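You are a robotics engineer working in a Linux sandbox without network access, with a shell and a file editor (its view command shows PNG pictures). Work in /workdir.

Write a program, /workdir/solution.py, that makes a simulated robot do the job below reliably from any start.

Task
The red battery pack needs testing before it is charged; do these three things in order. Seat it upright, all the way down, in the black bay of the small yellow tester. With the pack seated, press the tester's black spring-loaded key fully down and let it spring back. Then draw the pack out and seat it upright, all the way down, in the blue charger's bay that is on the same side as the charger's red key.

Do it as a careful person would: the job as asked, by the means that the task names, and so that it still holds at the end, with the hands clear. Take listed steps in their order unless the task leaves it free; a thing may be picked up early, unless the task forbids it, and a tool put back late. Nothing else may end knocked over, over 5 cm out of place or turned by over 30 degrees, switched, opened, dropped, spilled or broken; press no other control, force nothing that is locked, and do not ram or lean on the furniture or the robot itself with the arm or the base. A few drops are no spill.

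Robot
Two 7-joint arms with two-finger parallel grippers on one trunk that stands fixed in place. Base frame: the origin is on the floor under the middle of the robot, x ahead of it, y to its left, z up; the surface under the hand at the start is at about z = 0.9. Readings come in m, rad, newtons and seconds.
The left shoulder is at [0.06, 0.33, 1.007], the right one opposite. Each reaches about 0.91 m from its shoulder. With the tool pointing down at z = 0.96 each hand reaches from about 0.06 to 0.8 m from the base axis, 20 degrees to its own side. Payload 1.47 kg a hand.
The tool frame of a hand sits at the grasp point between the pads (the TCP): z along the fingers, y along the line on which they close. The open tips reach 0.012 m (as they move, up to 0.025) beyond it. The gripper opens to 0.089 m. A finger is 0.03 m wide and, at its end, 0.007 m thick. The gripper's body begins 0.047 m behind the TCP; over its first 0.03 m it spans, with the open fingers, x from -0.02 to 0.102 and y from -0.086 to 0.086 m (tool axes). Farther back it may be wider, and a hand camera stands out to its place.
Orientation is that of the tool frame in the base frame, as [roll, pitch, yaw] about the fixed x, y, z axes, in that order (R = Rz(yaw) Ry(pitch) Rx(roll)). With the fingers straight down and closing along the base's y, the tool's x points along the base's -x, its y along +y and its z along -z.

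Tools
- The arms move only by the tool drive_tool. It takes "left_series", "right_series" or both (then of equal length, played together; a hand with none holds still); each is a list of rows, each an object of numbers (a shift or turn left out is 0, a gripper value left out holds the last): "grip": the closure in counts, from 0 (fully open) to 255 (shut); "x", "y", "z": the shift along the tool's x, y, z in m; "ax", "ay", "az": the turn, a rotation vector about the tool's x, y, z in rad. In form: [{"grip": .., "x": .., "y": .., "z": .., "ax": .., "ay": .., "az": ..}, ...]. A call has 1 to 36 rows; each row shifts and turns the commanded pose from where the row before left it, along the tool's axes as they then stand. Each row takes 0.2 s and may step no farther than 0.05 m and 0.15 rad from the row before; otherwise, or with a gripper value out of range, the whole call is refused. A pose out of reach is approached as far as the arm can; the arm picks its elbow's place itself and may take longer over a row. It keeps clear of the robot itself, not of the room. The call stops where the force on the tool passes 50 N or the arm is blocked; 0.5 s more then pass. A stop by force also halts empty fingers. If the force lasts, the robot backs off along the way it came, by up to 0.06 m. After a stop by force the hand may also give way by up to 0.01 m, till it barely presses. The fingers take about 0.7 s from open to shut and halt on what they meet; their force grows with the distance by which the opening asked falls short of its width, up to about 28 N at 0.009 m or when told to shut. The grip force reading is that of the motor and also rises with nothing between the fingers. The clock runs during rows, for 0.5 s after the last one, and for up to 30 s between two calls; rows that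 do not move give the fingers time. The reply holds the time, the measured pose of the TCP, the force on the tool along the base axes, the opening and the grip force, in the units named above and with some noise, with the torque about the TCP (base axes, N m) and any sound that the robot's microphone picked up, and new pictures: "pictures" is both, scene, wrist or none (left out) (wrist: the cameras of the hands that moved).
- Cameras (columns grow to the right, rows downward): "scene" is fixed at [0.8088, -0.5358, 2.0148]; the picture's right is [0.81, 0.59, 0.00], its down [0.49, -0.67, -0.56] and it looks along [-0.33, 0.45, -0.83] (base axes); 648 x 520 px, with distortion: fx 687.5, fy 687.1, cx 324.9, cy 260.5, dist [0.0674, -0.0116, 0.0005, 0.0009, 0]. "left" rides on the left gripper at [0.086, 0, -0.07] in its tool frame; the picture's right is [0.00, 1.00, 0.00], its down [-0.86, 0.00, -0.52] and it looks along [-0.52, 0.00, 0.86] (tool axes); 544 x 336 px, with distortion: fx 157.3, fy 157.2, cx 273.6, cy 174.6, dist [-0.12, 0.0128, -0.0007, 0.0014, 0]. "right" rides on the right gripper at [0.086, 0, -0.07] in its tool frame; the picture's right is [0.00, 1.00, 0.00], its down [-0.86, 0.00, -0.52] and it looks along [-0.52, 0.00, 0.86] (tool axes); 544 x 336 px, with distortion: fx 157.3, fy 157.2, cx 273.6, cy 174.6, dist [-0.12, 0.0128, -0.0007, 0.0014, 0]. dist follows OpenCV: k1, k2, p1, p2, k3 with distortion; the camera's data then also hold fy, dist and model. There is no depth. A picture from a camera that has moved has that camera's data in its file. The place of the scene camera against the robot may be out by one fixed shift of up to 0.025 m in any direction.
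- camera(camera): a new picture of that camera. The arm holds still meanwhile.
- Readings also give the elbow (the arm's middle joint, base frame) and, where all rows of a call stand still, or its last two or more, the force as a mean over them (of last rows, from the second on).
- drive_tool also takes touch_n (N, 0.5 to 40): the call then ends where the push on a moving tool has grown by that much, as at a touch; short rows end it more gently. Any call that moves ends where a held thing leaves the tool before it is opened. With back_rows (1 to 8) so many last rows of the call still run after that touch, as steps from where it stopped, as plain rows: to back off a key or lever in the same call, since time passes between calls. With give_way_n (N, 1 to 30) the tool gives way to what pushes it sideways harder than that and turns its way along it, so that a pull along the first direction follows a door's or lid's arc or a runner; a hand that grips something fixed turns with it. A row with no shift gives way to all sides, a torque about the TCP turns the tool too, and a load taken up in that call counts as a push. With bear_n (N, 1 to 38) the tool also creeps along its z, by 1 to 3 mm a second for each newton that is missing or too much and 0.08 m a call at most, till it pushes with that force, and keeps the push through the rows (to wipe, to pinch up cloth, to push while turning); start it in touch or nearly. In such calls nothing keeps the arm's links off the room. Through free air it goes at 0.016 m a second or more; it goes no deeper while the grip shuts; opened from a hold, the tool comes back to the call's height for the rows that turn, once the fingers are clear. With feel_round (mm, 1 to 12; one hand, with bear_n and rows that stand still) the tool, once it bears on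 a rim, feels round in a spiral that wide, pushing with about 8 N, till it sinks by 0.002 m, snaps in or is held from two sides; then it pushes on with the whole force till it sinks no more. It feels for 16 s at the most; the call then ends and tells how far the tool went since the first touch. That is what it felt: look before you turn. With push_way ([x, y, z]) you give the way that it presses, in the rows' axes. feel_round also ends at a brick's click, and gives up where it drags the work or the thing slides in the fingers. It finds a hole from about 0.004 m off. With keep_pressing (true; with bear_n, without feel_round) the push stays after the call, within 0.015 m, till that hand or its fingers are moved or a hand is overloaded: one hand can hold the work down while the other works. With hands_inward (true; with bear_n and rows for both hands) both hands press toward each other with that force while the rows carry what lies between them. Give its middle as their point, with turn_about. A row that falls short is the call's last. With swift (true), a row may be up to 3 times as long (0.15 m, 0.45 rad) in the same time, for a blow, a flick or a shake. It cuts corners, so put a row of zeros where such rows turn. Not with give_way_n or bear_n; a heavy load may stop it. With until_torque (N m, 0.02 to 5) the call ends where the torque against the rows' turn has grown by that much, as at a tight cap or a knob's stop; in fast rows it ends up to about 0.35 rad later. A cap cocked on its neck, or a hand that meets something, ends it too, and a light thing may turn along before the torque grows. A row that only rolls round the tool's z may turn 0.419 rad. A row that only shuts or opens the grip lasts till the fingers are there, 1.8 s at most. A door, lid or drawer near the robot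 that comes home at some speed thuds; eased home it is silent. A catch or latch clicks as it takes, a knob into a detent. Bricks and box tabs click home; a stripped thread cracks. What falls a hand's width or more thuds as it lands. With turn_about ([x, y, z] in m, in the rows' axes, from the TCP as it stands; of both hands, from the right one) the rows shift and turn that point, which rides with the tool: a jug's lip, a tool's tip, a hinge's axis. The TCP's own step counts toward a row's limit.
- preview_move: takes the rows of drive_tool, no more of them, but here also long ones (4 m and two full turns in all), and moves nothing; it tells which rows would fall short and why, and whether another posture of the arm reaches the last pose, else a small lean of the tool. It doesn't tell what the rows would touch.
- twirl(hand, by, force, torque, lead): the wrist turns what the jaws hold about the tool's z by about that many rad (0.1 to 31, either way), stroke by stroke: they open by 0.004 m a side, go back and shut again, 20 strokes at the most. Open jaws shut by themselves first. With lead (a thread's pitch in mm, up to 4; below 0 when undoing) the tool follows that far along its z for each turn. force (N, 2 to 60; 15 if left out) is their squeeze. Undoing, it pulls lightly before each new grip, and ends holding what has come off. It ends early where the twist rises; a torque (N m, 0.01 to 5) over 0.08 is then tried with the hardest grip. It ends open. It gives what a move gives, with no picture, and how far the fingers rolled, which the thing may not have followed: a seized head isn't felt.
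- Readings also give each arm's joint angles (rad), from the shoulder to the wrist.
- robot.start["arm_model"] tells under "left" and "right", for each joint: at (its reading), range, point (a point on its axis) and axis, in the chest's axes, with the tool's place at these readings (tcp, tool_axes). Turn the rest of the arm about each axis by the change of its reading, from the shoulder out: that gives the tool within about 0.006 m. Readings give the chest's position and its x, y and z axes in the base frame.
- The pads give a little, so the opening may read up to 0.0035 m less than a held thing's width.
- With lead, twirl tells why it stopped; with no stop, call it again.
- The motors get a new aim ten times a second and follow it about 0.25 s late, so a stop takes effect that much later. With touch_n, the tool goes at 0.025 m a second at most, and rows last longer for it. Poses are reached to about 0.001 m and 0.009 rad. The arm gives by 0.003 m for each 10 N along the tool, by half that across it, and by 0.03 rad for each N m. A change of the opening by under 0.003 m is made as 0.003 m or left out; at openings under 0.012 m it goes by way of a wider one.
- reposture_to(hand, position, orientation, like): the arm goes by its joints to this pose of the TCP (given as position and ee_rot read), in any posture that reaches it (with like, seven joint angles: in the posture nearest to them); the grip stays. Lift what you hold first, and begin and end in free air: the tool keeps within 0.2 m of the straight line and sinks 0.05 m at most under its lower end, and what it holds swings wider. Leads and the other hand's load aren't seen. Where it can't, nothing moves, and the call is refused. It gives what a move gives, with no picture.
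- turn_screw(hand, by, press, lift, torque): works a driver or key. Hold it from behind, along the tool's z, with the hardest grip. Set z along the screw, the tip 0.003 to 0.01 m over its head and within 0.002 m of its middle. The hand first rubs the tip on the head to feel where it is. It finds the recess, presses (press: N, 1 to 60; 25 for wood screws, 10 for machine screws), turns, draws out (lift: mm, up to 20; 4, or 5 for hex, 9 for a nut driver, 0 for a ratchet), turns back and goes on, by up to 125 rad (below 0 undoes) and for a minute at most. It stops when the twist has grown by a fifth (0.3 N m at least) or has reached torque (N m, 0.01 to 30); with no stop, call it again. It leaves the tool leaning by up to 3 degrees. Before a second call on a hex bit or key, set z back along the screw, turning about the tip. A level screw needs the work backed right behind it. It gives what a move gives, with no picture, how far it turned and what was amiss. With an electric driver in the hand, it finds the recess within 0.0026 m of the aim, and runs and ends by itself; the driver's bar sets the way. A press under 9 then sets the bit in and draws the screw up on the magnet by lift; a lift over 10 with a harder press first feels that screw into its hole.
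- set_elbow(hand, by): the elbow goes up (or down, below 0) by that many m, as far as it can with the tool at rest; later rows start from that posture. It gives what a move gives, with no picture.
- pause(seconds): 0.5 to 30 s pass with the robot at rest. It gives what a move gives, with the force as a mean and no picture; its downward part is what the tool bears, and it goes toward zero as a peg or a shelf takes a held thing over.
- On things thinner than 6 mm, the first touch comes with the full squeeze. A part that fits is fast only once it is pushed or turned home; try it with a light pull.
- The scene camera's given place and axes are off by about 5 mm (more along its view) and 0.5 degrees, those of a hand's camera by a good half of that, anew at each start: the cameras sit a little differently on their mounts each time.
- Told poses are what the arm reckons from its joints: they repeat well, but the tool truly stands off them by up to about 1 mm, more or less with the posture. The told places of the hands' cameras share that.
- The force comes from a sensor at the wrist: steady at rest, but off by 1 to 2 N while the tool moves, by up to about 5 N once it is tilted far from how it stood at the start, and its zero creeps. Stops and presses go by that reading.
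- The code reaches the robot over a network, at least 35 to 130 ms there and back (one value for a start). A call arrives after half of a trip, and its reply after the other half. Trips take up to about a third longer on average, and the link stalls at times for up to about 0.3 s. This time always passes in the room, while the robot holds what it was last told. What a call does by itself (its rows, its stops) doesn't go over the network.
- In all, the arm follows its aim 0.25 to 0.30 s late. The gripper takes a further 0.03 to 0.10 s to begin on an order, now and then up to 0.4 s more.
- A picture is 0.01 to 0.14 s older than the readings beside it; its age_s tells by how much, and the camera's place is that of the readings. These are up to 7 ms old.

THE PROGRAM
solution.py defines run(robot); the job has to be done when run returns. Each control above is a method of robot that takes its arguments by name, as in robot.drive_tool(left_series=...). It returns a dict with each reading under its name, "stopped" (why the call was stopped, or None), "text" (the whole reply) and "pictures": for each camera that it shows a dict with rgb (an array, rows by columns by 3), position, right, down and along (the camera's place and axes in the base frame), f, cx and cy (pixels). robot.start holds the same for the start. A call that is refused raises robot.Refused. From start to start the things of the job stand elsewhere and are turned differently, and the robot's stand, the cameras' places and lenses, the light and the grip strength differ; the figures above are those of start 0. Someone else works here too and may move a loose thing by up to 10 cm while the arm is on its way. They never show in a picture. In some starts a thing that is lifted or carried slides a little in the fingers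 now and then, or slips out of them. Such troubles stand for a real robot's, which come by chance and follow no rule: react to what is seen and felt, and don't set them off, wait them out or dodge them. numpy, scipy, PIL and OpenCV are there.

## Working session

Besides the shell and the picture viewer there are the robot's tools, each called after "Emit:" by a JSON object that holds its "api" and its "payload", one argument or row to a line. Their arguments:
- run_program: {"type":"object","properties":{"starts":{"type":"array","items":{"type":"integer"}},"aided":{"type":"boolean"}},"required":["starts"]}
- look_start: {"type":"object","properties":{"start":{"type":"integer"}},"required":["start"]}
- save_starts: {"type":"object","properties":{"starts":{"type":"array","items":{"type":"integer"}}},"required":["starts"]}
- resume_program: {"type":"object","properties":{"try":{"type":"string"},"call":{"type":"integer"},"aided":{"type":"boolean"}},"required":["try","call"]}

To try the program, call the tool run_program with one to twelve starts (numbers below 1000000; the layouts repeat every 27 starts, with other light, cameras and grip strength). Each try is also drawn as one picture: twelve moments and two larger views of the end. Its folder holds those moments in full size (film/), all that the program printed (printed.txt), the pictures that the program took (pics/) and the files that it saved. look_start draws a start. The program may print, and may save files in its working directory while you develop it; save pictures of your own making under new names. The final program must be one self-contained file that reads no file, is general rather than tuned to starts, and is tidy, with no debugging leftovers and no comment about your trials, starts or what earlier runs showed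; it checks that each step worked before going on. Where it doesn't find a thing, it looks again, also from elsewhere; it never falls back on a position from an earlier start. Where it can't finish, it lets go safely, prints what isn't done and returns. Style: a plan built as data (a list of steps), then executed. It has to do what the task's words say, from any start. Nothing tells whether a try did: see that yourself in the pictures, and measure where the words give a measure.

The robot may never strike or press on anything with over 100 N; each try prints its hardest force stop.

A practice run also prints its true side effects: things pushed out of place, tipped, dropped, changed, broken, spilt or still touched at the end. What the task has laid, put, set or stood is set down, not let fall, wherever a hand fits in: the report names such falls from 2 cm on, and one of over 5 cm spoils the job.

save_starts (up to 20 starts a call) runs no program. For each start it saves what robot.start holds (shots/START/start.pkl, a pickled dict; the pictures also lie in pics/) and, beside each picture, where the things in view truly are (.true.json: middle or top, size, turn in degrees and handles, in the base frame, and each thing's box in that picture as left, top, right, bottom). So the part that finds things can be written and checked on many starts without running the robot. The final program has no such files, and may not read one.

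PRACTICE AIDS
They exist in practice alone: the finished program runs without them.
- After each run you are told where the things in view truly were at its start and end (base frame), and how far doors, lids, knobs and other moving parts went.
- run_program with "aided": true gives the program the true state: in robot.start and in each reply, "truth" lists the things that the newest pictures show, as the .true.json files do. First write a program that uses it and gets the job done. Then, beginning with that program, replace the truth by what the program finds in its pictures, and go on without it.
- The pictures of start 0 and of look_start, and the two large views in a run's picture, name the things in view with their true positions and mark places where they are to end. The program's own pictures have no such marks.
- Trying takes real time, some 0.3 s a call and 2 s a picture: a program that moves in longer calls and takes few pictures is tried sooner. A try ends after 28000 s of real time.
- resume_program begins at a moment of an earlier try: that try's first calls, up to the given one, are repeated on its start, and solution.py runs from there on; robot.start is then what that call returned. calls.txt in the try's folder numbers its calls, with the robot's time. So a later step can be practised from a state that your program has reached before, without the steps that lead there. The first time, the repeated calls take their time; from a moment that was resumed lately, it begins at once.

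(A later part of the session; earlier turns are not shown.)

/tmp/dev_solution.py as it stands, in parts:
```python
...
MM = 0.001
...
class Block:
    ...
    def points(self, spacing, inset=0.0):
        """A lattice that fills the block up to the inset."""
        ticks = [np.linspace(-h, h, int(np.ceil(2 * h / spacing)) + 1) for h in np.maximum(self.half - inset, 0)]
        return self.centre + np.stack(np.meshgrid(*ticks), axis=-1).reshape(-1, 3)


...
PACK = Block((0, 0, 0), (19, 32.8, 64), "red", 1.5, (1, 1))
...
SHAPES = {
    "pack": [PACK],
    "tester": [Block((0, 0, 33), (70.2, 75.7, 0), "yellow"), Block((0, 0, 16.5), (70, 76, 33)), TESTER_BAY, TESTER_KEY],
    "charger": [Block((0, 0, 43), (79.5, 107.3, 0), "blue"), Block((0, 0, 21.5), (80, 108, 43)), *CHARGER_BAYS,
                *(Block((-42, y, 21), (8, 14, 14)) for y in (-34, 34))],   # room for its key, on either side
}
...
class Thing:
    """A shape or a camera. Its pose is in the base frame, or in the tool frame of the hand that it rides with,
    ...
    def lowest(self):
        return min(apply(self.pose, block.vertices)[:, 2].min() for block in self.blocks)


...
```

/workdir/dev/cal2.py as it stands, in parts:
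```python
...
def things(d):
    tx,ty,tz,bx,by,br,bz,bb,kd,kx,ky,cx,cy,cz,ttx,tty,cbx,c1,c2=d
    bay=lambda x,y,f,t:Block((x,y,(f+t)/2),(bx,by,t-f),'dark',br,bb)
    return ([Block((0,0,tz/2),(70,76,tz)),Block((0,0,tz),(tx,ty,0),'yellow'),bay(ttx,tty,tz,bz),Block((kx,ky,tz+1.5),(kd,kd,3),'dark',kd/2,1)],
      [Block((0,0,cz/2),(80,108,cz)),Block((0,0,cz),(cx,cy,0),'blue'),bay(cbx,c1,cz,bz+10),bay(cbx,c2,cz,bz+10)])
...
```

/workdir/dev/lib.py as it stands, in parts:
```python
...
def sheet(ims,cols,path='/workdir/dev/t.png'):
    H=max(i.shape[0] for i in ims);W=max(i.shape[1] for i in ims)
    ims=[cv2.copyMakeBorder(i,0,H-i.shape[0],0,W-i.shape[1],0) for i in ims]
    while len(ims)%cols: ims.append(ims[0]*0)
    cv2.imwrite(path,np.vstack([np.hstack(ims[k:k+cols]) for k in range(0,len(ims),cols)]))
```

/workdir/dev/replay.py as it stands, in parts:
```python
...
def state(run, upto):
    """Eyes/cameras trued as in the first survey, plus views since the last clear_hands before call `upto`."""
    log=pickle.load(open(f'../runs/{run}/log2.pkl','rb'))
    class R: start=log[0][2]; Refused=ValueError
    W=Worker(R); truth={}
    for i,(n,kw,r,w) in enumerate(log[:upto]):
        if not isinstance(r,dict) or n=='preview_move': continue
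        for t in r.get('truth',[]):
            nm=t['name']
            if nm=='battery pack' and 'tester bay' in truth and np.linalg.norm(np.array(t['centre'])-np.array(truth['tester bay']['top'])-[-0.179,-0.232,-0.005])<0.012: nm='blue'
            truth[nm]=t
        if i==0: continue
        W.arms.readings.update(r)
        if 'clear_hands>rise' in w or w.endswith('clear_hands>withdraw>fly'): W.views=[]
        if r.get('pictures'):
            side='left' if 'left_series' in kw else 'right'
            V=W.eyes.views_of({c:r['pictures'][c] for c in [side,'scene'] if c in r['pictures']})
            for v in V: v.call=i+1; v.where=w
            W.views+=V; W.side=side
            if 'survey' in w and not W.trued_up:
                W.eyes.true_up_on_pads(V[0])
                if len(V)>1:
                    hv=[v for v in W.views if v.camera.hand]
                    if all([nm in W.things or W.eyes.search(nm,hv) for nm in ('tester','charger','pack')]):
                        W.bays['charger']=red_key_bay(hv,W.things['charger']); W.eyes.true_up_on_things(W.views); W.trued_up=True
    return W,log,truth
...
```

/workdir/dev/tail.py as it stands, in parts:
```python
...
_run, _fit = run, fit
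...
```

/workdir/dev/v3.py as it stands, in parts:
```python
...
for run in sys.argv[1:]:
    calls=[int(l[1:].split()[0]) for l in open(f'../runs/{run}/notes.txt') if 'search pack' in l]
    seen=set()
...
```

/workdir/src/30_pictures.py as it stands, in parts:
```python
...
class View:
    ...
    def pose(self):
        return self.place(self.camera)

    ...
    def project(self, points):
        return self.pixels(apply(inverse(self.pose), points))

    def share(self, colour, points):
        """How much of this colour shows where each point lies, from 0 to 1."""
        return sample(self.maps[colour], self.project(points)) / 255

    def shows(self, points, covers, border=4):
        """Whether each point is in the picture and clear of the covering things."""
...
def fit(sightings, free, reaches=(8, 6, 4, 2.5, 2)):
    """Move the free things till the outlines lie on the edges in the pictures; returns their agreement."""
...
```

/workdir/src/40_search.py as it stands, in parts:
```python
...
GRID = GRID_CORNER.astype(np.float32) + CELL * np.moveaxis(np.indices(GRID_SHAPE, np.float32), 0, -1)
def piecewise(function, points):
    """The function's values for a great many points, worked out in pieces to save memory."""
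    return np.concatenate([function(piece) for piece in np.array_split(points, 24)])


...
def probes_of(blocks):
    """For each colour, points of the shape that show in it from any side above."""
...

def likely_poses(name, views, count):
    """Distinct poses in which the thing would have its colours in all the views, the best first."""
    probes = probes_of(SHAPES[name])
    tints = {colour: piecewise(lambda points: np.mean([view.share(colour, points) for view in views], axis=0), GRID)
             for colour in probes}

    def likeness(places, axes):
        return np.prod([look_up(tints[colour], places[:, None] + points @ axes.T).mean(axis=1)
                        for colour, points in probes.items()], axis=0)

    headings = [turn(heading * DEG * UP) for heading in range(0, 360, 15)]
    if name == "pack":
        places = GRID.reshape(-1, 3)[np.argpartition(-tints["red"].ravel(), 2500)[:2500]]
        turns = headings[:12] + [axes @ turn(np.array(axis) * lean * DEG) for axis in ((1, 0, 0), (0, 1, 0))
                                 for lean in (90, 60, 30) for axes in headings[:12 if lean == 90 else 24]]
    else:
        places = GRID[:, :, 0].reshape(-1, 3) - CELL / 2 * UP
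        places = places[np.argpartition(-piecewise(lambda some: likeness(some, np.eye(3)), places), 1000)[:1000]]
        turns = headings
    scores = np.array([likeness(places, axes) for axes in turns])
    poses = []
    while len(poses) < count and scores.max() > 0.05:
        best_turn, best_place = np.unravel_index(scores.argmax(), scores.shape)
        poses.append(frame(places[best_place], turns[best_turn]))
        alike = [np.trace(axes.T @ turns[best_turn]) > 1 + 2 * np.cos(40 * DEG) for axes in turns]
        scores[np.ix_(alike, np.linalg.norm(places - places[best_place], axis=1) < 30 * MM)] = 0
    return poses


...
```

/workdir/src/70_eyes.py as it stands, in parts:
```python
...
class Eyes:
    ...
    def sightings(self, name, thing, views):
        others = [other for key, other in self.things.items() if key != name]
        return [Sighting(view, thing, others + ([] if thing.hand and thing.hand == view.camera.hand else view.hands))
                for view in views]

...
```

```bash
cd /workdir; cat runs/018_start203/printed.txt | head -30; head -c 7000 runs/018_start203/notes.txt; ls runs/018_start203 runs/018_start203/pics | head -60
```

```text
Setback (find the pack, the tester and the charger): the pack is not to be seen
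Setback (find the pack, the tester and the charger): the pack is not to be seen
Setback (find the pack, the tester and the charger): the pack is not to be seen
practice drop carry_to>fly 3 0.55
Setback (seat the pack in the charger, on the side of its red key): the pack has slipped out
Setback (seat the pack in the charger, on the side of its red key): the pack had to be set down anew
Done: the pack is tested and seated in the charger.
[3 7.1] survey>look_round>withdraw>fly l [ 479.6  150.6 1120.1] F [-0.4, -0.1, 0.1] w 0.0888 q7 0.487 e 1.29    
[4 8.1] survey>look_round>raise_elbow l [ 479.4  150.4 1120.3] F [-0.4, -0.3, 0.2] w 0.0888 q7 0.485 e 1.29    
[5 9.0] survey>look_round>grip l [ 479.4  150.4 1120.2] F [-0.5, -0.2, 0.2] w 0.0888 q7 0.485 e 1.29    
[7 16.1] survey>look_round>withdraw>fly r [ 480.5 -149.3 1119.7] F [-0.2, 0.0, 0.0] w 0.0888 q7 0.574 e 1.29    
[8 17.1] survey>look_round>raise_elbow r [ 480.4 -149.6 1119.6] F [-0.1, 0.0, -0.1] w 0.0888 q7 0.572 e 1.29    
[9 18.0] survey>look_round>grip r [ 480.4 -149.6 1119.6] F [-0.1, -0.2, 0.1] w 0.0888 q7 0.572 e 1.29    
[10 19.1] survey>look_round>look l [ 479.4  150.5 1120.2] F [-0.1, -0.1, 0.2] w 0.0888 q7 0.485 e 1.29    
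[11 20.2] survey>look_round>look r [ 480.4 -149.6 1119.6] F [-0.1, -0.1, -0.1] w 0.0888 q7 0.572 e 1.29    
[11 20.2]     search tester True [0.85 0.25 0.25] [ 6.145e+02 -2.000e-01  8.997e+02] -0.6 lean 0.0  
[11 20.2]     search charger True [0.79 0.36 0.24] [769.7   4.9 899.4] -0.2 lean 0.0  
[11 20.2]     search pack False [0.71 0.7  0.68]
[13 25.8] survey>look_round>withdraw>fly l [ 581.4  120.4 1150.5] F [-0.1, 0.2, 0.9] w 0.0888 q7 0.545 e 1.3    
[14 26.8] survey>look_round>raise_elbow l [ 580.6  120.4 1149.8] F [-0.3, -0.1, 0.3] w 0.0888 q7 0.545 e 1.3    
[15 27.7] survey>look_round>grip l [ 580.6  120.4 1149.8] F [-0.2, -0.2, 0.7] w 0.0888 q7 0.545 e 1.3    
[17 29.4] survey>look_round>withdraw>fly r [ 580.3 -120.2 1149.5] F [-0.1, -0.1, 0.2] w 0.0888 q7 0.55 e 1.3    
[18 30.4] survey>look_round>raise_elbow r [ 580.3 -120.2 1149.4] F [-0.1, -0.2, 0.2] w 0.0888 q7 0.55 e 1.3    
[19 31.3] survey>look_round>grip r [ 580.2 -120.2 1149.5] F [-0.2, -0.2, 0.1] w 0.0888 q7 0.55 e 1.3    
[20 32.4] survey>look_round>look l [ 580.6  120.4 1149.8] F [-0.3, -0.3, 0.5] w 0.0888 q7 0.545 e 1.3    
[21 33.5] survey>look_round>look r [ 580.3 -120.2 1149.5] F [-0.3, -0.1, 0.1] w 0.0888 q7 0.55 e 1.3    
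[21 33.5]     search pack False [0.71 0.67 0.67]
[23 38.4] survey>look_round>withdraw>fly l [ 380.1  219.8 1139.9] F [0.3, -0.1, 1.1] w 0.0888 q7 0.367 e 1.24    
[24 39.4] survey>look_round>raise_elbow l [ 380.1  219.8 1139.9] F [-0.2, 0.2, 0.3] w 0.0888 q7 0.365 e 1.24    
[25 40.3] survey>look_round>grip l [ 380.1  219.8 1139.8] F [-0.2, -0.1, 0.1] w 0.0888 q7 0.365 e 1.24    
[27 42.9] survey>look_round>withdraw>fly r [ 379.  -219.1 1141.4] F [-0.2, -0.1, 0.1] w 0.0888 q7 0.478 e 1.24    
[28 43.8] survey>look_round>raise_elbow r [ 379.4 -218.9 1141.4] F [-0.2, -0.1, 0.0] w 0.0888 q7 0.478 e 1.24    
[29 44.7] survey>look_round>grip r [ 379.4 -218.9 1141.4] F [-0.3, -0.1, 0.1] w 0.0888 q7 0.478 e 1.24    
[30 45.8] survey>look_round>look l [ 380.1  219.7 1139.9] F [-0.4, -0.1, 0.5] w 0.0888 q7 0.365 e 1.24    
[31 46.9] survey>look_round>look r [ 379.4 -218.9 1141.4] F [-0.2, -0.1, 0.1] w 0.0888 q7 0.478 e 1.24    
[31 46.9]     search pack False [0.66 0.62 0.59]
[32 50.6] clear_hands l [ 380.1  219.7 1139.9] F [-0.3, -0.1, 0.4] w 0.0888 q7 0.365 e 1.24    
[34 52.4] clear_hands>withdraw>fly l [ 480.5  149.9 1120.2] F [-0.9, -0.4, 0.3] w 0.0888 q7 0.494 e 1.29    
[35 53.4] survey>look_round>raise_elbow l [ 480.   150.  1120.3] F [-0.8, -0.3, 0.6] w 0.0888 q7 0.494 e 1.29    
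[36 54.3] survey>look_round>grip l [ 480.   150.  1120.3] F [-0.8, -0.4, 0.4] w 0.0888 q7 0.494 e 1.29    
[38 56.1] survey>look_round>withdraw>fly r [ 480.4 -150.4 1120.6] F [0.0, 0.0, 0.2] w 0.0888 q7 0.567 e 1.29    
[39 57.2] survey>look_round>raise_elbow r [ 479.9 -150.4 1119.8] F [-0.2, 0.1, 0.1] w 0.0888 q7 0.567 e 1.29    
[40 58.1] survey>look_round>grip r [ 479.9 -150.4 1119.8] F [-0.1, 0.1, 0.0] w 0.0888 q7 0.567 e 1.29    
[41 59.1] survey>look_round>look l [ 480.1  150.1 1120.3] F [-0.4, 0.0, 0.4] w 0.0888 q7 0.494 e 1.29    
[42 60.2] survey>look_round>look r [ 479.9 -150.4 1119.9] F [-0.2, 0.2, 0.1] w 0.0888 q7 0.567 e 1.29    
[44 62.0] survey>look_round>withdraw>fly l [ 580.5  119.9 1150.5] F [-0.7, 0.1, 0.5] w 0.0888 q7 0.539 e 1.3    
[45 63.0] survey>look_round>raise_elbow l [ 580.   120.2 1150. ] F [-0.3, -0.2, 0.4] w 0.0888 q7 0.539 e 1.3    
[46 63.8] survey>look_round>grip l [ 580.   120.1 1150. ] F [-0.6, -0.2, 0.4] w 0.0888 q7 0.539 e 1.3    
[48 65.5] survey>look_round>withdraw>fly r [ 580.6 -120.2 1149.8] F [-0.2, 0.2, 0.1] w 0.0888 q7 0.55 e 1.3    
[49 66.5] survey>look_round>raise_elbow r [ 580.1 -120.3 1149.6] F [-0.3, 0.0, 0.0] w 0.0888 q7 0.55 e 1.3    
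[50 67.3] survey>look_round>grip r [ 580.2 -120.3 1149.6] F [-0.3, 0.0, -0.1] w 0.0888 q7 0.55 e 1.3    
[51 68.4] survey>look_round>look l [ 580.   120.1 1150. ] F [-0.4, -0.2, 0.5] w 0.0888 q7 0.539 e 1.3    
[52 69.6] survey>look_round>look r [ 580.2 -120.3 1149.6] F [-0.4, 0.1, -0.1] w 0.0888 q7 0.55 e 1.3    
[52 69.6]     search tester True [0.89 0.24 0.21] [ 6.149e+02 -2.000e-01  8.996e+02] -0.0 lean 0.0  
[52 69.6]     search charger True [0.85 0.4  0.28] [770.    5.1 899.4] -0.0 lean 0.0  
[52 69.6]     search pack False [0.79 0.79 0.79]
[54 75.7] survey>look_round>withdraw>fly l [ 379.7  220.  1139.4] F [-0.3, -0.2, 0.5] w 0.0888 q7 0.346 e 1.24    
[55 76.7] survey>look_round>raise_elbow l [ 380.4  219.6 1139.8] F [-0.3, -0.4, 0.6] w 0.0888 q7 0.347 e 1.24    
[56 77.6] survey>look_round>grip l [ 380.4  219.6 1139.8] F [-0.4, -0.3, 0.4] w 0.0888 q7 0.347 e 1.24    
[58 80.0] survey>look_round>withdraw>fly r [ 379.8 -219.2 1140. ] F [0.2, 0.0, -0.3] w 0.0888 q7 0.459 e 1.24    
[59 81.0] survey>look_round>raise_elbow r [ 379.7 -218.9 1140.4] F [0.0, 0.2, 0.0] w 0.0888 q7 0.461 e 1.24    
[60 81.9] survey>look_round>grip r [ 379.7 -218.9 1140.4] F [-0.1, 0.0, 0.0] w 0.0888 q7 0.461 e 1.24    
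[61 83.0] survey>look_round>look l [ 380.3  219.5 1139.8] F [-0.1, 0.0, 0.6] w 0.0888 q7 0.347 e 1.24    
[62 84.1] survey>look_round>look r [ 379.7 -218.9 1140.4] F [0.1, 0.0, 0.0] w 0.0888 q7 0.461 e 1.24    
[62 84.1]     search pack False [0.69 0.66 0.66]
[64 88.2] survey>look_round>withdraw>fly l [ 479.8  149.8 1120.2] F [-0.6, 0.3, 0.0] w 0.0888 q7 0.482 e 1.29    
[65 89.2] survey>look_round>raise_elbow l [ 479.7  150.2 1119.7] F [-0.6, 0.1, 0.6] w 0.0888 q7 0.48 e 1.29    
[66 90.1] survey>look_round>grip l [ 479.8  150.2 1119.8] F [-0.6, 0.1, 0.3] w 0.0888 q7 0.48 e 1.29    
[68 92.0] survey>look_round>withdraw>fly r [ 479.9 -150.  1120. ] F [-0.1, 0.1, -0.3] w 0.0888 q7 0.571 e 1.29    
[69 93.0] survey>look_round>raise_elbow r [ 479.8 -150.  1119.9] F [0.0, 0.0, -0.1] w 0.0888 q7 0.572 e 1.29    
[70 93.9] survey>look_round>grip r [ 479.8 -150.  1120. ] F [0.0, 0.1, -0.1] w 0.0888 q7 0.572 e 1.29    
[71 95.0] survey>look_round>look l [ 479.9  150.2 1119.6] F [-0.4, -0.3, 0.4] w 0.0888 q7 0.48 e 1.29    
[72 96.1] survey>look_round>look r [ 479.8 -150.  1120. ] F [0.0, 0.0, 0.0] w 0.0888 q7 0.572 e 1.29    
[72 96.1]     search pack False [0.71 0.71 0.68]
[73 99.6] clear_hands l [ 479.9  150.2 1119.6] F [-0.3, -0.3, 0.1] w 0.0888 q7 0.48 e 1.29    
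[75 1runs/018_start203:
calls.txt
film
film.png
log2.pkl
notes.txt
pics
printed.txt
solution.py

runs/018_start203/pics:
000_left.json
000_left.png
000_right.json
000_right.png
000_scene.json
000_scene.png
011_left.json
011_left.png
012_right.json
012_right.png
012_scene.json
012_scene.png
023_left.json
023_left.png
024_right.json
024_right.png
024_scene.json
024_scene.png
035_left.json
035_left.png
036_right.json
036_right.png
036_scene.json
036_scene.png
048_left.json
048_left.png
049_right.json
049_right.png
049_scene.json
049_scene.png
059_left.json
059_left.png
060_right.json
060_right.png
060_scene.json
060_scene.png
071_left.json
071_left.png
072_right.json
072_right.png
072_scene.json
072_scene.png
082_left.json
082_left.png
084_right.json
084_right.png
084_scene.json
084_scene.png
096_left.json
```

```bash
cd /workdir; grep -n "search pack" runs/018_start203/notes.txt | cut -c1-200 | head -20; cd dev; OMP_NUM_THREADS=1 python3 - <<'P'
from replay import *
W,log,truth=state('018_start203',12)
print(truth.get('battery pack'))
for v in W.views: print(v.camera.hand, v.pose[:3,3], v.project(np.array([[0.23,-0.132,0.932]])), v.shows(np.array([[0.23,-0.132,0.932]]),v.hands))
sheet([v.rgb[:,:,::-1].copy() for v in W.views],3)
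hv=[v for v in W.views if v.camera.hand]
for p in likely_poses('pack',hv,12):
    t=Thing([PACK],p); a=fit(W.eyes.sightings('pack',t,hv),[t],(5,4,3,2))
    print(p[:3,3],p[2,:3],'->',t.pose[:3,3],t.pose[2,:3],round(a,2),round(t.lowest(),3))
P
```

```text
11:[11 20.2]     search pack False [0.71 0.7  0.68]
20:[21 33.5]     search pack False [0.71 0.67 0.67]
29:[31 46.9]     search pack False [0.66 0.62 0.59]
49:[52 69.6]     search pack False [0.79 0.79 0.79]
58:[62 84.1]     search pack False [0.69 0.66 0.66]
67:[72 96.1]     search pack False [0.71 0.71 0.68]
87:[93 119.9]     search pack False [0.61 0.6  0.59]
96:[103 133.6]     search pack False [0.69 0.67 0.64]
105:[113 145.1]     search pack False [0.72 0.69 0.68]
126:[136 171.0]     search pack False [0.73 0.64 0.64]
135:[146 183.9]     search pack False [0.7  0.67 0.65]
144:[156 197.2]     search pack True [0.98 0.98 0.64] [ 229.5 -131.7  932.5] 117.8 lean 0.0   ('TRUE', [0.23, -0.132, 0.932], -152.0, 0)
155:[166 210.0]     search pack True [0.95 0.94 0.94] [ 229.3 -131.3  932.5] 119.2 lean 0.0   ('TRUE', [0.23, -0.132, 0.932], -152.0, 0)
263:[273 371.5]     search pack True [0.88 0.88 0.88] [676.4  -2.2 931.7] 0.1 lean 0.0   ('TRUE', [0.676, -0.003, 0.932], -90.0, 0)
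335:[347 452.2]     search pack True [0.91 0.86 0.77] [360.   -8.9 931.7] -177.6 lean 0.0   ('TRUE', [0.36, -0.009, 0.932], -90.0, 0)
{'name': 'battery pack', 'centre': [0.23, -0.132, 0.932], 'size': [0.034, 0.02, 0.064], 'yaw': -152.0, 'tilt': 0, 'foot_top_z': [0.9, 0.964]}
left [0.29 0.1  1.26] [[152.28  59.41]] [ True]
right [ 0.25 -0.21  1.23] [[319.52  71.87]] [ True]
None [1.04 0.17 1.61] [[316.56 222.24]] [ True]
left [0.52 0.15 1.23] [[396.49 296.59]] [False]
right [ 0.52 -0.15  1.22] [[265.34 309.83]] [False]
None [1.04 0.17 1.61] [[316.56 222.24]] [ True]
[0.62 0.43 0.92] [-0.87  0.    0.5 ] -> [0.63 0.46 0.9 ] [-0.82  0.24  0.52] 0.71 0.871
[0.61 0.43 0.92] [-0.87  0.    0.5 ] -> [0.61 0.44 0.91] [-0.85 -0.01  0.52] 0.45 0.89
[0.62 0.44 0.91] [-1.  0.  0.] -> [0.63 0.46 0.9 ] [-0.88  0.26 -0.41] 0.59 0.874
[0.61 0.43 0.92] [0.   0.87 0.5 ] -> [0.63 0.46 0.9 ] [0.23 0.67 0.7 ] 0.52 0.86
[0.62 0.44 0.91] [-1.  0.  0.] -> [0.63 0.46 0.9 ] [-0.9  -0.21 -0.38] 0.7 0.872
[0.61 0.42 0.93] [0.   0.5  0.87] -> [0.62 0.43 0.93] [-0.45  0.34  0.83] 0.46 0.891
[0.62 0.44 0.91] [-1.  0.  0.] -> [0.61 0.45 0.9 ] [-0.98 -0.21  0.07] 0.48 0.885
[0.63 0.44 0.91] [-1.  0.  0.] -> [0.64 0.45 0.9 ] [-0.94  0.33 -0.09] 0.33 0.887
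[0.62 0.43 0.92] [0. 1. 0.] -> [0.62 0.45 0.91] [-0.56  0.62 -0.55] 0.61 0.874
[0.62 0.43 0.92] [-0.87  0.    0.5 ] -> [0.63 0.46 0.9 ] [-0.9   0.21  0.38] 0.68 0.872
[0.61 0.42 0.92] [-1.  0.  0.] -> [0.62 0.45 0.9 ] [-0.89 -0.23 -0.4 ] 0.62 0.88
[0.61 0.43 0.92] [-0.87  0.    0.5 ] -> [0.61 0.45 0.91] [-0.9   0.11  0.41] 0.36 0.89
```

View /workdir/dev/t.png

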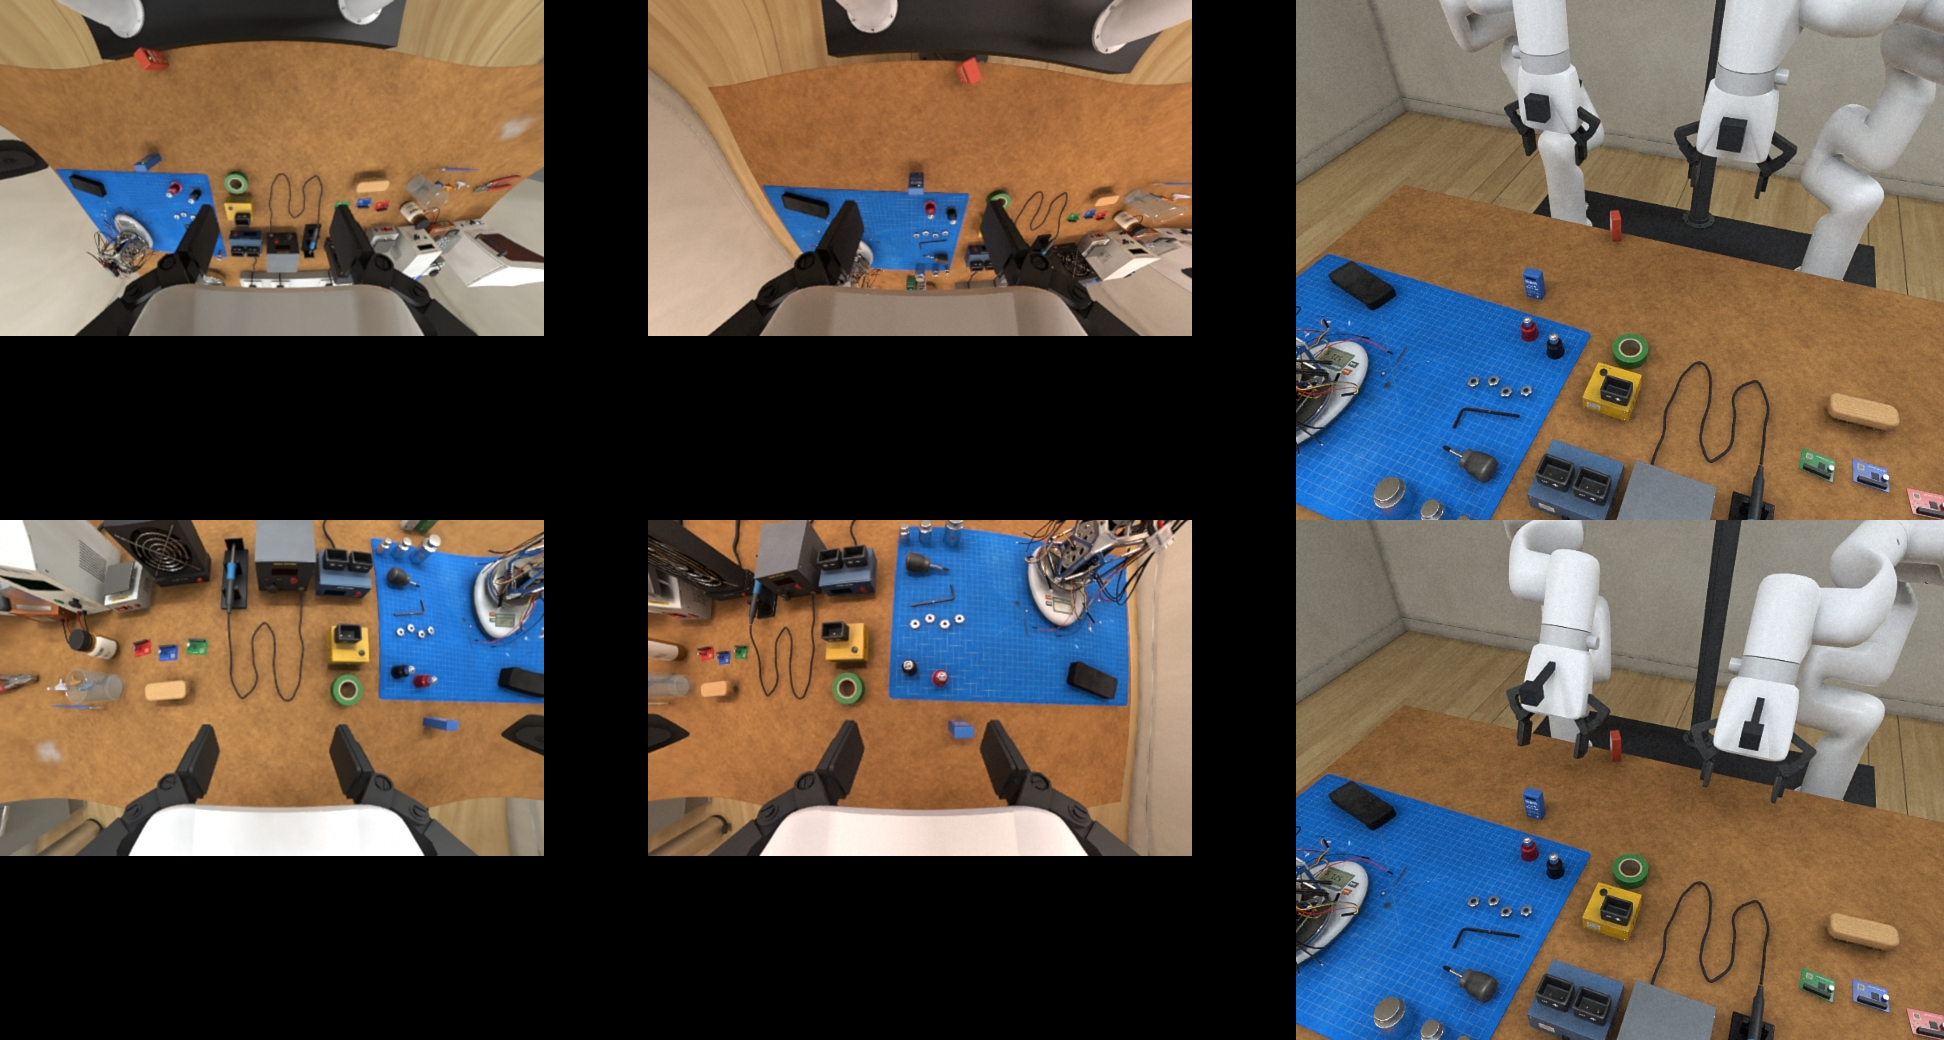

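```bash
cd /workdir; cp -r src src_bak_2210; python3 - <<'P'
p='src/40_search.py'; s=open(p).read()
old=s[s.index('def likely_poses'):s.index('    def likeness')]
new='''def tint_of(colour, views):
    """For each cell of the grid, how well the views that have it in sight agree that it has this colour."""
    def tint(points):
        shares = np.array([view.share(colour, points) for view in views])
        in_sight = np.array([view.shows(points[:, :, 5:6], view.hands) for view in views])
        return shares.sum(axis=0) / (np.maximum(shares, in_sight).sum(axis=0) + 1)

    return piecewise(tint, GRID)


def likely_poses(name, views, count):
    """Distinct poses in which the thing would have its colours in all the views, the best first."""
    probes = probes_of(SHAPES[name])
    tints = {colour: tint_of(colour, views) for colour in probes}

'''
s=s.replace(old,new)
s=s.replace('''        scores[np.ix_(alike, np.linalg.norm(places - places[best_place], axis=1) < 30 * MM)] = 0
''','''        near = np.linalg.norm(places - places[best_place], axis=1) < 30 * MM
        scores[:, near] *= np.where(alike, 0, 0.93)[:, None]
''')
open(p,'w').write(s)
P
cd dev; cat data.py | head -40; ls ../shots | tr '\n' ' '; ls *.py | tr '\n' ' '
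OMP_NUM_THREADS=1 python3 - <<'P'
from replay import *
W,log,truth=state('018_start203',12)
hv=[v for v in W.views if v.camera.hand]
t0=time.time(); ps=likely_poses('pack',hv,12); print(time.time()-t0)
for p in ps:
    t=Thing([PACK],p); a=fit(W.eyes.sightings('pack',t,hv),[t],(5,4,3,2))
    print(p[:3,3],p[2,:3],'->',t.pose[:3,3],t.pose[2,:3],round(a,2),round(t.lowest(),3))
print(W.trued_up, {n:t.pose[:3,3]*1000 for n,t in W.things.items()})
P
```

```text
import pickle,glob,numpy as np,json
def load(run):
    """list of (tag, reply, things) with the latest truth of pack/tester/charger"""
    L=pickle.load(open(run+'/log.pkl','rb')); out=[]; known={}
    blue=None
    for tag,r in L:
        for t in r['truth']:
            if t['name']=='tester bay' and blue is None: blue=np.array(t['top'])+[-0.179,-0.232,-0.005]
        for t in r['truth']:
            n=t['name']
            if n=='battery pack': n='blue' if np.linalg.norm(np.array(t['centre'])-blue)<0.01 else 'red'
            known[n]=t
        out.append((tag,r,dict(known)))
    return out
RUNS=sorted(glob.glob('/workdir/runs/00[67]_*'))
0 1 10 11 12 13 14 15 16 17 18 19 2 20 22 23 24 25 26 27 28 29 3 30 31 32 33 34 35 36 37 38 39 4 5 6 7 8 9 aided1.py base.py cal1.py cal2.py cal3.py camlib.py colors.py data.py drop.py dump.py grip.py lib.py lib2.py mont.py putback.py reach.py replay.py slides.py t1.py t2.py t3.py t4.py t5.py t6.py t7.py t8.py t9.py tail.py tile.py u1.py u2.py u3.py u4.py u5.py u6.py u7.py v1.py v2.py v3.py v4.py 1.5838804244995117
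[ 0.23 -0.13  0.93] [0. 0. 1.] -> [ 0.23 -0.13  0.93] [ 0. -0.  1.] 0.99 0.899
[ 0.23 -0.13  0.93] [0. 0. 1.] -> [ 0.23 -0.13  0.93] [-0.  0.  1.] 0.55 0.9
[0.62 0.43 0.92] [-0.87  0.    0.5 ] -> [0.63 0.46 0.9 ] [-0.81  0.24  0.53] 0.71 0.869
[ 0.23 -0.13  0.93] [0. 0. 1.] -> [ 0.23 -0.13  0.93] [ 0. -0.  1.] 0.98 0.899
[ 0.23 -0.14  0.96] [0. 0. 1.] -> [ 0.23 -0.13  0.93] [ 0.01 -0.02  1.  ] 0.99 0.899
[0.61 0.43 0.92] [-0.87  0.    0.5 ] -> [0.61 0.44 0.91] [-0.85  0.    0.52] 0.47 0.889
[ 0.23 -0.13  0.93] [0. 0. 1.] -> [ 0.23 -0.13  0.93] [0.31 0.24 0.92] 0.57 0.896
[ 0.23 -0.14  0.96] [0. 0. 1.] -> [ 0.23 -0.13  0.94] [-0.24  0.09  0.97] 0.47 0.902
[0.62 0.46 0.91] [-1.  0.  0.] -> [0.63 0.47 0.89] [-0.9  -0.22 -0.38] 0.68 0.871
[ 0.22 -0.15  0.91] [-1.  0.  0.] -> [ 0.23 -0.14  0.92] [-0.79  0.57  0.23] 0.49 0.899
[ 0.23 -0.13  0.93] [0.   0.5  0.87] -> [ 0.23 -0.13  0.93] [-0.01  0.03  1.  ] 0.95 0.899
[ 0.23 -0.14  0.96] [0. 0. 1.] -> [ 0.23 -0.13  0.94] [-0.02 -0.01  1.  ] 0.54 0.905
True {'tester': array([614.6 ,  -0.4 , 899.62]), 'charger': array([769.75,   4.65, 899.48]), 'pack': array([ 229.92, -132.34,  931.73])}
```

```bash
cd /workdir/dev; cat > w1.py <<'P'
# first survey of each recorded run through the present src: rank of the winning candidate, scores
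from replay import *
import lib, re, os
for run in sys.argv[1:]:
    run=os.path.basename(run)
    if not os.path.exists(f'../runs/{run}/log2.pkl') or os.path.getsize(f'../runs/{run}/log2.pkl')>6e8: continue
    notes=open(f'../runs/{run}/notes.txt').read().splitlines()
    l=next(l for l in notes if 'search pack' in l); n=int(l[1:].split()[0])
    sc=[]; _fit=lib.fit
    def f2(*a): v=_fit(*a); sc.append((round(v,2),a[1][0])); return v
    lib.fit=f2
    W,log,truth=state(run,n+1); lib.fit=_fit
    out=[]
    for nm in ('tester','charger','pack'):
        s=[v for v,t in sc if t.blocks and t.blocks[0] is SHAPES[nm][0]]
        out.append(f'{nm} {np.round(W.things[nm].pose[:2,3]*1000) if nm in W.things else None} best {max(s[:12])} first {next(i for i,v in enumerate(s) if v>max(s[:12])-0.08)}')
    print(run,*out,'|',re.sub(r'\s+',' ',l.split('search pack')[1])[:50],flush=True)
P
ls -la ../runs/*/log2.pkl | awk '{print $5/1e6, $9}' | sort -n | tail -5; (OMP_NUM_THREADS=1 python3 w1.py ../runs/01[2345]* > /tmp/a.txt 2>&1 &  OMP_NUM_THREADS=1 python3 w1.py ../runs/01[0168]* > /tmp/b.txt 2>&1; wait); cat /tmp/a.txt /tmp/b.txt | cut -c1-200
```

```text
95.69 ../runs/016_start103/log2.pkl
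130.079 ../runs/011_start18/log2.pkl
143.354 ../runs/013_start11/log2.pkl
168.078 ../runs/011_start19/log2.pkl
258.332 ../runs/018_start201/log2.pkl
013_start10 tester [615.  50.] best 0.82 first 0 charger [770.  56.] best 0.64 first 0 pack [409.  25.] best 0.85 first 0 |  True [0.85 0.84 0.77] [409.3 25. 931.4] 75.2 lean
013_start11 tester [615.  50.] best 0.81 first 0 charger [770.  55.] best 0.72 first 0 pack [414. -61.] best 0.82 first 0 |  True [0.83 0.82 0.82] [414.6 -61.2 931.6] 136.6 l
013_start19 tester [615. 100.] best 0.76 first 0 charger [770. 106.] best 0.63 first 0 pack [ 384. -218.] best 0.86 first 0 |  True [0.87 0.86 0.86] [ 384.1 -217.9 932. ] -71.5
013_start20 tester [565. 100.] best 0.84 first 0 charger [720. 105.] best 0.77 first 0 pack [ 371. -184.] best 0.8 first 0 |  True [0.81 0.8 0.8 ] [ 371.7 -183.8 932.2] -83.0 
013_start22 tester [665.  50.] best 0.85 first 0 charger [821.  56.] best 0.75 first 0 pack [ 448. -143.] best 0.8 first 0 |  True [0.81 0.8 0.8 ] [ 448.2 -142.6 932.3] 20.3 l
013_start4 tester [615.  50.] best 0.81 first 0 charger [769.  55.] best 0.64 first 0 pack [298. -77.] best 0.79 first 0 |  True [0.8 0.79 0.79] [297.3 -75.6 932.3] -8.5 lea
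013_start6 tester [564.  50.] best 0.78 first 0 charger [719.  55.] best 0.71 first 0 pack [301.  34.] best 0.79 first 1 |  True [0.8 0.78 0.7 ] [301.3 33.3 931.8] 158.9 lea
013_start7 tester [565.  99.] best 0.83 first 0 charger [720. 104.] best 0.69 first 0 pack [278. -33.] best 0.8 first 0 |  True [0.8 0.8 0.79] [277.8 -33.5 932. ] -156.8 le
013_start9 tester [665. 100.] best 0.77 first 0 charger [819. 105.] best 0.59 first 0 pack [ 418. -138.] best 0.89 first 0 |  True [0.89 0.88 0.88] [ 418.1 -138. 931.3] 1.8 le
014_start100 tester [613. 100.] best 0.81 first 0 charger [768. 106.] best 0.63 first 0 pack [ 384. -219.] best 0.9 first 0 |  True [0.9 0.9 0.9] [ 383.4 -218.1 931.7] 108.2 le
014_start101 tester [565. 100.] best 0.74 first 0 charger [720. 105.] best 0.6 first 0 pack [ 371. -184.] best 0.82 first 0 |  True [0.82 0.82 0.81] [ 371.1 -184. 931.7] 96.7 l
014_start103 tester [666.  50.] best 0.77 first 0 charger [821.  55.] best 0.67 first 0 pack [ 448. -142.] best 0.89 first 0 |  True [0.89 0.89 0.89] [ 448.5 -142.7 931.6] -157.
014_start24 tester [615. 100.] best 0.73 first 0 charger [770. 106.] best 0.62 first 0 pack [ 433. -214.] best 0.82 first 0 |  True [0.83 0.83 0.82] [ 433.6 -214.4 931.5] 107.9
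014_start25 tester [615.  50.] best 0.87 first 0 charger [770.  56.] best 0.77 first 0 pack [351.  98.] best 0.87 first 0 |  True [0.87 0.86 0.85] [351.6 98.4 931.7] 13.5 lea
014_start26 tester [615. 100.] best 0.77 first 0 charger [770. 106.] best 0.61 first 0 pack [320. -88.] best 0.85 first 0 |  True [0.85 0.85 0.84] [320.3 -88.1 931.8] -163.0 
015_start103 tester [665.  51.] best 0.77 first 0 charger [821.  56.] best 0.63 first 0 pack [ 448. -142.] best 0.89 first 0 |  True [0.9 0.89 0.89] [ 448.3 -142.6 931.7] 22.8 l
015_start104 tester [665.  51.] best 0.84 first 0 charger [820.  56.] best 0.69 first 0 pack [ 318. -191.] best 0.82 first 0 |  True [0.82 0.81 0.81] [ 318.4 -190.8 931.7] 124.9
015_start105 tester [615. 100.] best 0.85 first 0 charger [769. 105.] best 0.76 first 0 pack [ 433. -214.] best 0.89 first 0 |  True [0.89 0.88 0.88] [ 432.8 -214.4 931.7] -72.2
015_start106 tester [615.  50.] best 0.8 first 0 charger [770.  54.] best 0.73 first 0 pack [352.  99.] best 0.87 first 0 |  True [0.86 0.86 0.85] [351.2 98.2 931.6] 15.6 lea
015_start107 tester [615. 100.] best 0.81 first 0 charger [770. 105.] best 0.73 first 0 pack [320. -87.] best 0.86 first 0 |  True [0.87 0.86 0.86] [319.4 -86.8 932.1] 16.1 le
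015_start108 tester [565.  50.] best 0.87 first 0 charger [720.  55.] best 0.76 first 0 pack [ 339. -107.] best 0.87 first 0 |  True [0.87 0.86 0.85] [ 339.2 -106.5 931.9] 38.7 
010_start12 tester [614.  50.] best 0.74 first 0 charger [769.  56.] best 0.5 first 0 pack [367.  36.] best 0.77 first 0 |  True [0.74] [366.8 34.9 931.5] 89.3 lean 0.0 ('TR
010_start13 tester [616.  49.] best 0.8 first 0 charger [771.  54.] best 0.72 first 0 pack [431.  64.] best 0.86 first 0 |  True [0.86] [430.3 63.7 931.6] -73.5 lean 0.0 ('T
010_start14 tester [614.  -1.] best 0.73 first 0 charger [770.   4.] best 0.71 first 0 pack [ 229. -131.] best 0.88 first 0 |  False [0.67 0.66 0.66]
010_start15 tester [665.  51.] best 0.73 first 0 charger [821.  56.] best 0.47 first 0 pack [ 349. -148.] best 0.87 first 0 |  True [0.88] [ 347.7 -147.6 931.4] 153.3 lean 0.0 
010_start16 tester [615.  99.] best 0.84 first 0 charger [770. 104.] best 0.74 first 0 pack [316.   1.] best 0.77 first 0 |  True [0.79] [3.155e+02 6.000e-01 9.319e+02] -134.
010_start17 tester [565.  50.] best 0.82 first 0 charger [720.  55.] best 0.73 first 0 pack [ 379. -267.] best 0.85 first 0 |  True [0.85] [ 377.8 -267.7 931.1] 70.5 lean 0.0 (
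010_start18 tester [665.   0.] best 0.72 first 0 charger [820.   6.] best 0.65 first 0 pack [ 415. -184.] best 0.77 first 0 |  True [0.8] [ 416.6 -183.6 932.2] -107.8 lean 0.0 
010_start19 tester [614. 100.] best 0.76 first 0 charger [770. 105.] best 0.59 first 0 pack [ 384. -218.] best 0.84 first 0 |  True [0.85] [ 384.1 -217.7 932.3] 108.1 lean 0.0 
011_start1 tester [564.  50.] best 0.85 first 0 charger [720.  55.] best 0.72 first 0 pack [342. 191.] best 0.84 first 0 |  True [0.84 0.84 0.84] [342.2 191.7 931.6] 138.7 l
011_start14 tester [614.  -1.] best 0.75 first 0 charger [770.   4.] best 0.69 first 0 pack [ 229. -131.] best 0.88 first 0 |  False [0.67 0.65 0.65]
011_start16 tester [615.  99.] best 0.85 first 0 charger [770. 104.] best 0.74 first 0 pack [316.   1.] best 0.75 first 0 |  True [0.78 0.75 0.75] [3.155e+02 7.000e-01 9.319e
011_start18 tester [666.   0.] best 0.75 first 0 charger [821.   6.] best 0.67 first 0 pack [ 415. -184.] best 0.84 first 0 |  True [0.82 0.82 0.81] [ 416.5 -183.5 932.1] 71.9 
011_start19 tester [615. 100.] best 0.75 first 0 charger [770. 106.] best 0.61 first 0 pack [ 384. -218.] best 0.86 first 0 |  True [0.86 0.85 0.85] [ 384.2 -217.8 932.2] 108.3
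011_start2 tester [615.   0.] best 0.77 first 0 charger [770.   6.] best 0.74 first 0 pack [286. -12.] best 0.78 first 0 |  True [0.8 0.78 0.77] [286.3 -12.5 932. ] 129.3 le
011_start3 tester [615.  50.] best 0.72 first 0 charger [771.  55.] best 0.63 first 0 pack [431.  99.] best 0.78 first 0 |  True [0.78 0.77 0.77] [432.7 100.5 931.9] 122.4 l
011_start5 tester [664. 101.] best 0.8 first 0 charger [819. 106.] best 0.65 first 0 pack [497.  58.] best 0.89 first 0 |  True [0.89 0.89 0.88] [498.1 58. 931.1] -124.5 le
016_start103 tester [666.  50.] best 0.78 first 0 charger [821.  55.] best 0.65 first 0 pack [ 448. -142.] best 0.86 first 0 |  True [0.87 0.86 0.86] [ 448.5 -142.7 931.7] -157.
016_start2 tester [615.   0.] best 0.77 first 0 charger [770.   6.] best 0.76 first 0 pack [286. -12.] best 0.8 first 0 |  True [0.8 0.79 0.77] [286.3 -12.5 931.9] 129.4 le
016_start5 tester [664. 100.] best 0.81 first 0 charger [820. 106.] best 0.68 first 0 pack [498.  58.] best 0.92 first 0 |  True [0.92 0.9 0.89] [498.1 57.9 931.1] -124.1 le
018_start190 tester [565.  50.] best 0.81 first 0 charger [720.  55.] best 0.69 first 0 pack [342. 191.] best 0.82 first 0 |  True [0.82 0.81 0.8 ] [341.9 192.1 931.5] 136.7 l
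018_start192 tester [615.  49.] best 0.81 first 0 charger [770.  53.] best 0.75 first 0 pack [431.  99.] best 0.88 first 0 |  True [0.88 0.88 0.88] [431.7 99.1 931.4] -57.9 le
018_start194 tester [665. 100.] best 0.78 first 0 charger [821. 105.] best 0.73 first 0 pack [498.  58.] best 0.94 first 0 |  True [0.94 0.93 0.93] [499.5 58.4 931.8] -123.5 l
018_start196 tester [565. 100.] best 0.73 first 0 charger [719. 106.] best 0.59 first 0 pack [279. -32.] best 0.87 first 0 |  True [0.87 0.87 0.83] [277.1 -32.9 931.7] -158.3 
018_start198 tester [665. 100.] best 0.74 first 0 charger [820. 104.] best 0.56 first 0 pack [ 418. -138.] best 0.84 first 0 |  True [0.84 0.84 0.84] [ 419.7 -138.2 931.5] -178.
018_start201 tester [615.  50.] best 0.82 first 0 charger [770.  55.] best 0.79 first 0 pack [368.  36.] best 0.88 first 0 |  True [0.88 0.88 0.87] [367.5 34.9 931.9] 90.6 lea
018_start203 tester [615.  -0.] best 0.85 first 0 charger [770.   5.] best 0.79 first 0 pack [ 230. -132.] best 0.99 first 0 |  False [0.71 0.7 0.68]
018_start206 tester [565.  50.] best 0.78 first 0 charger [720.  55.] best 0.66 first 0 pack [ 379. -266.] best 0.8 first 0 |  True [0.81 0.81 0.79] [ 379.3 -266.5 931.8] -104.
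```

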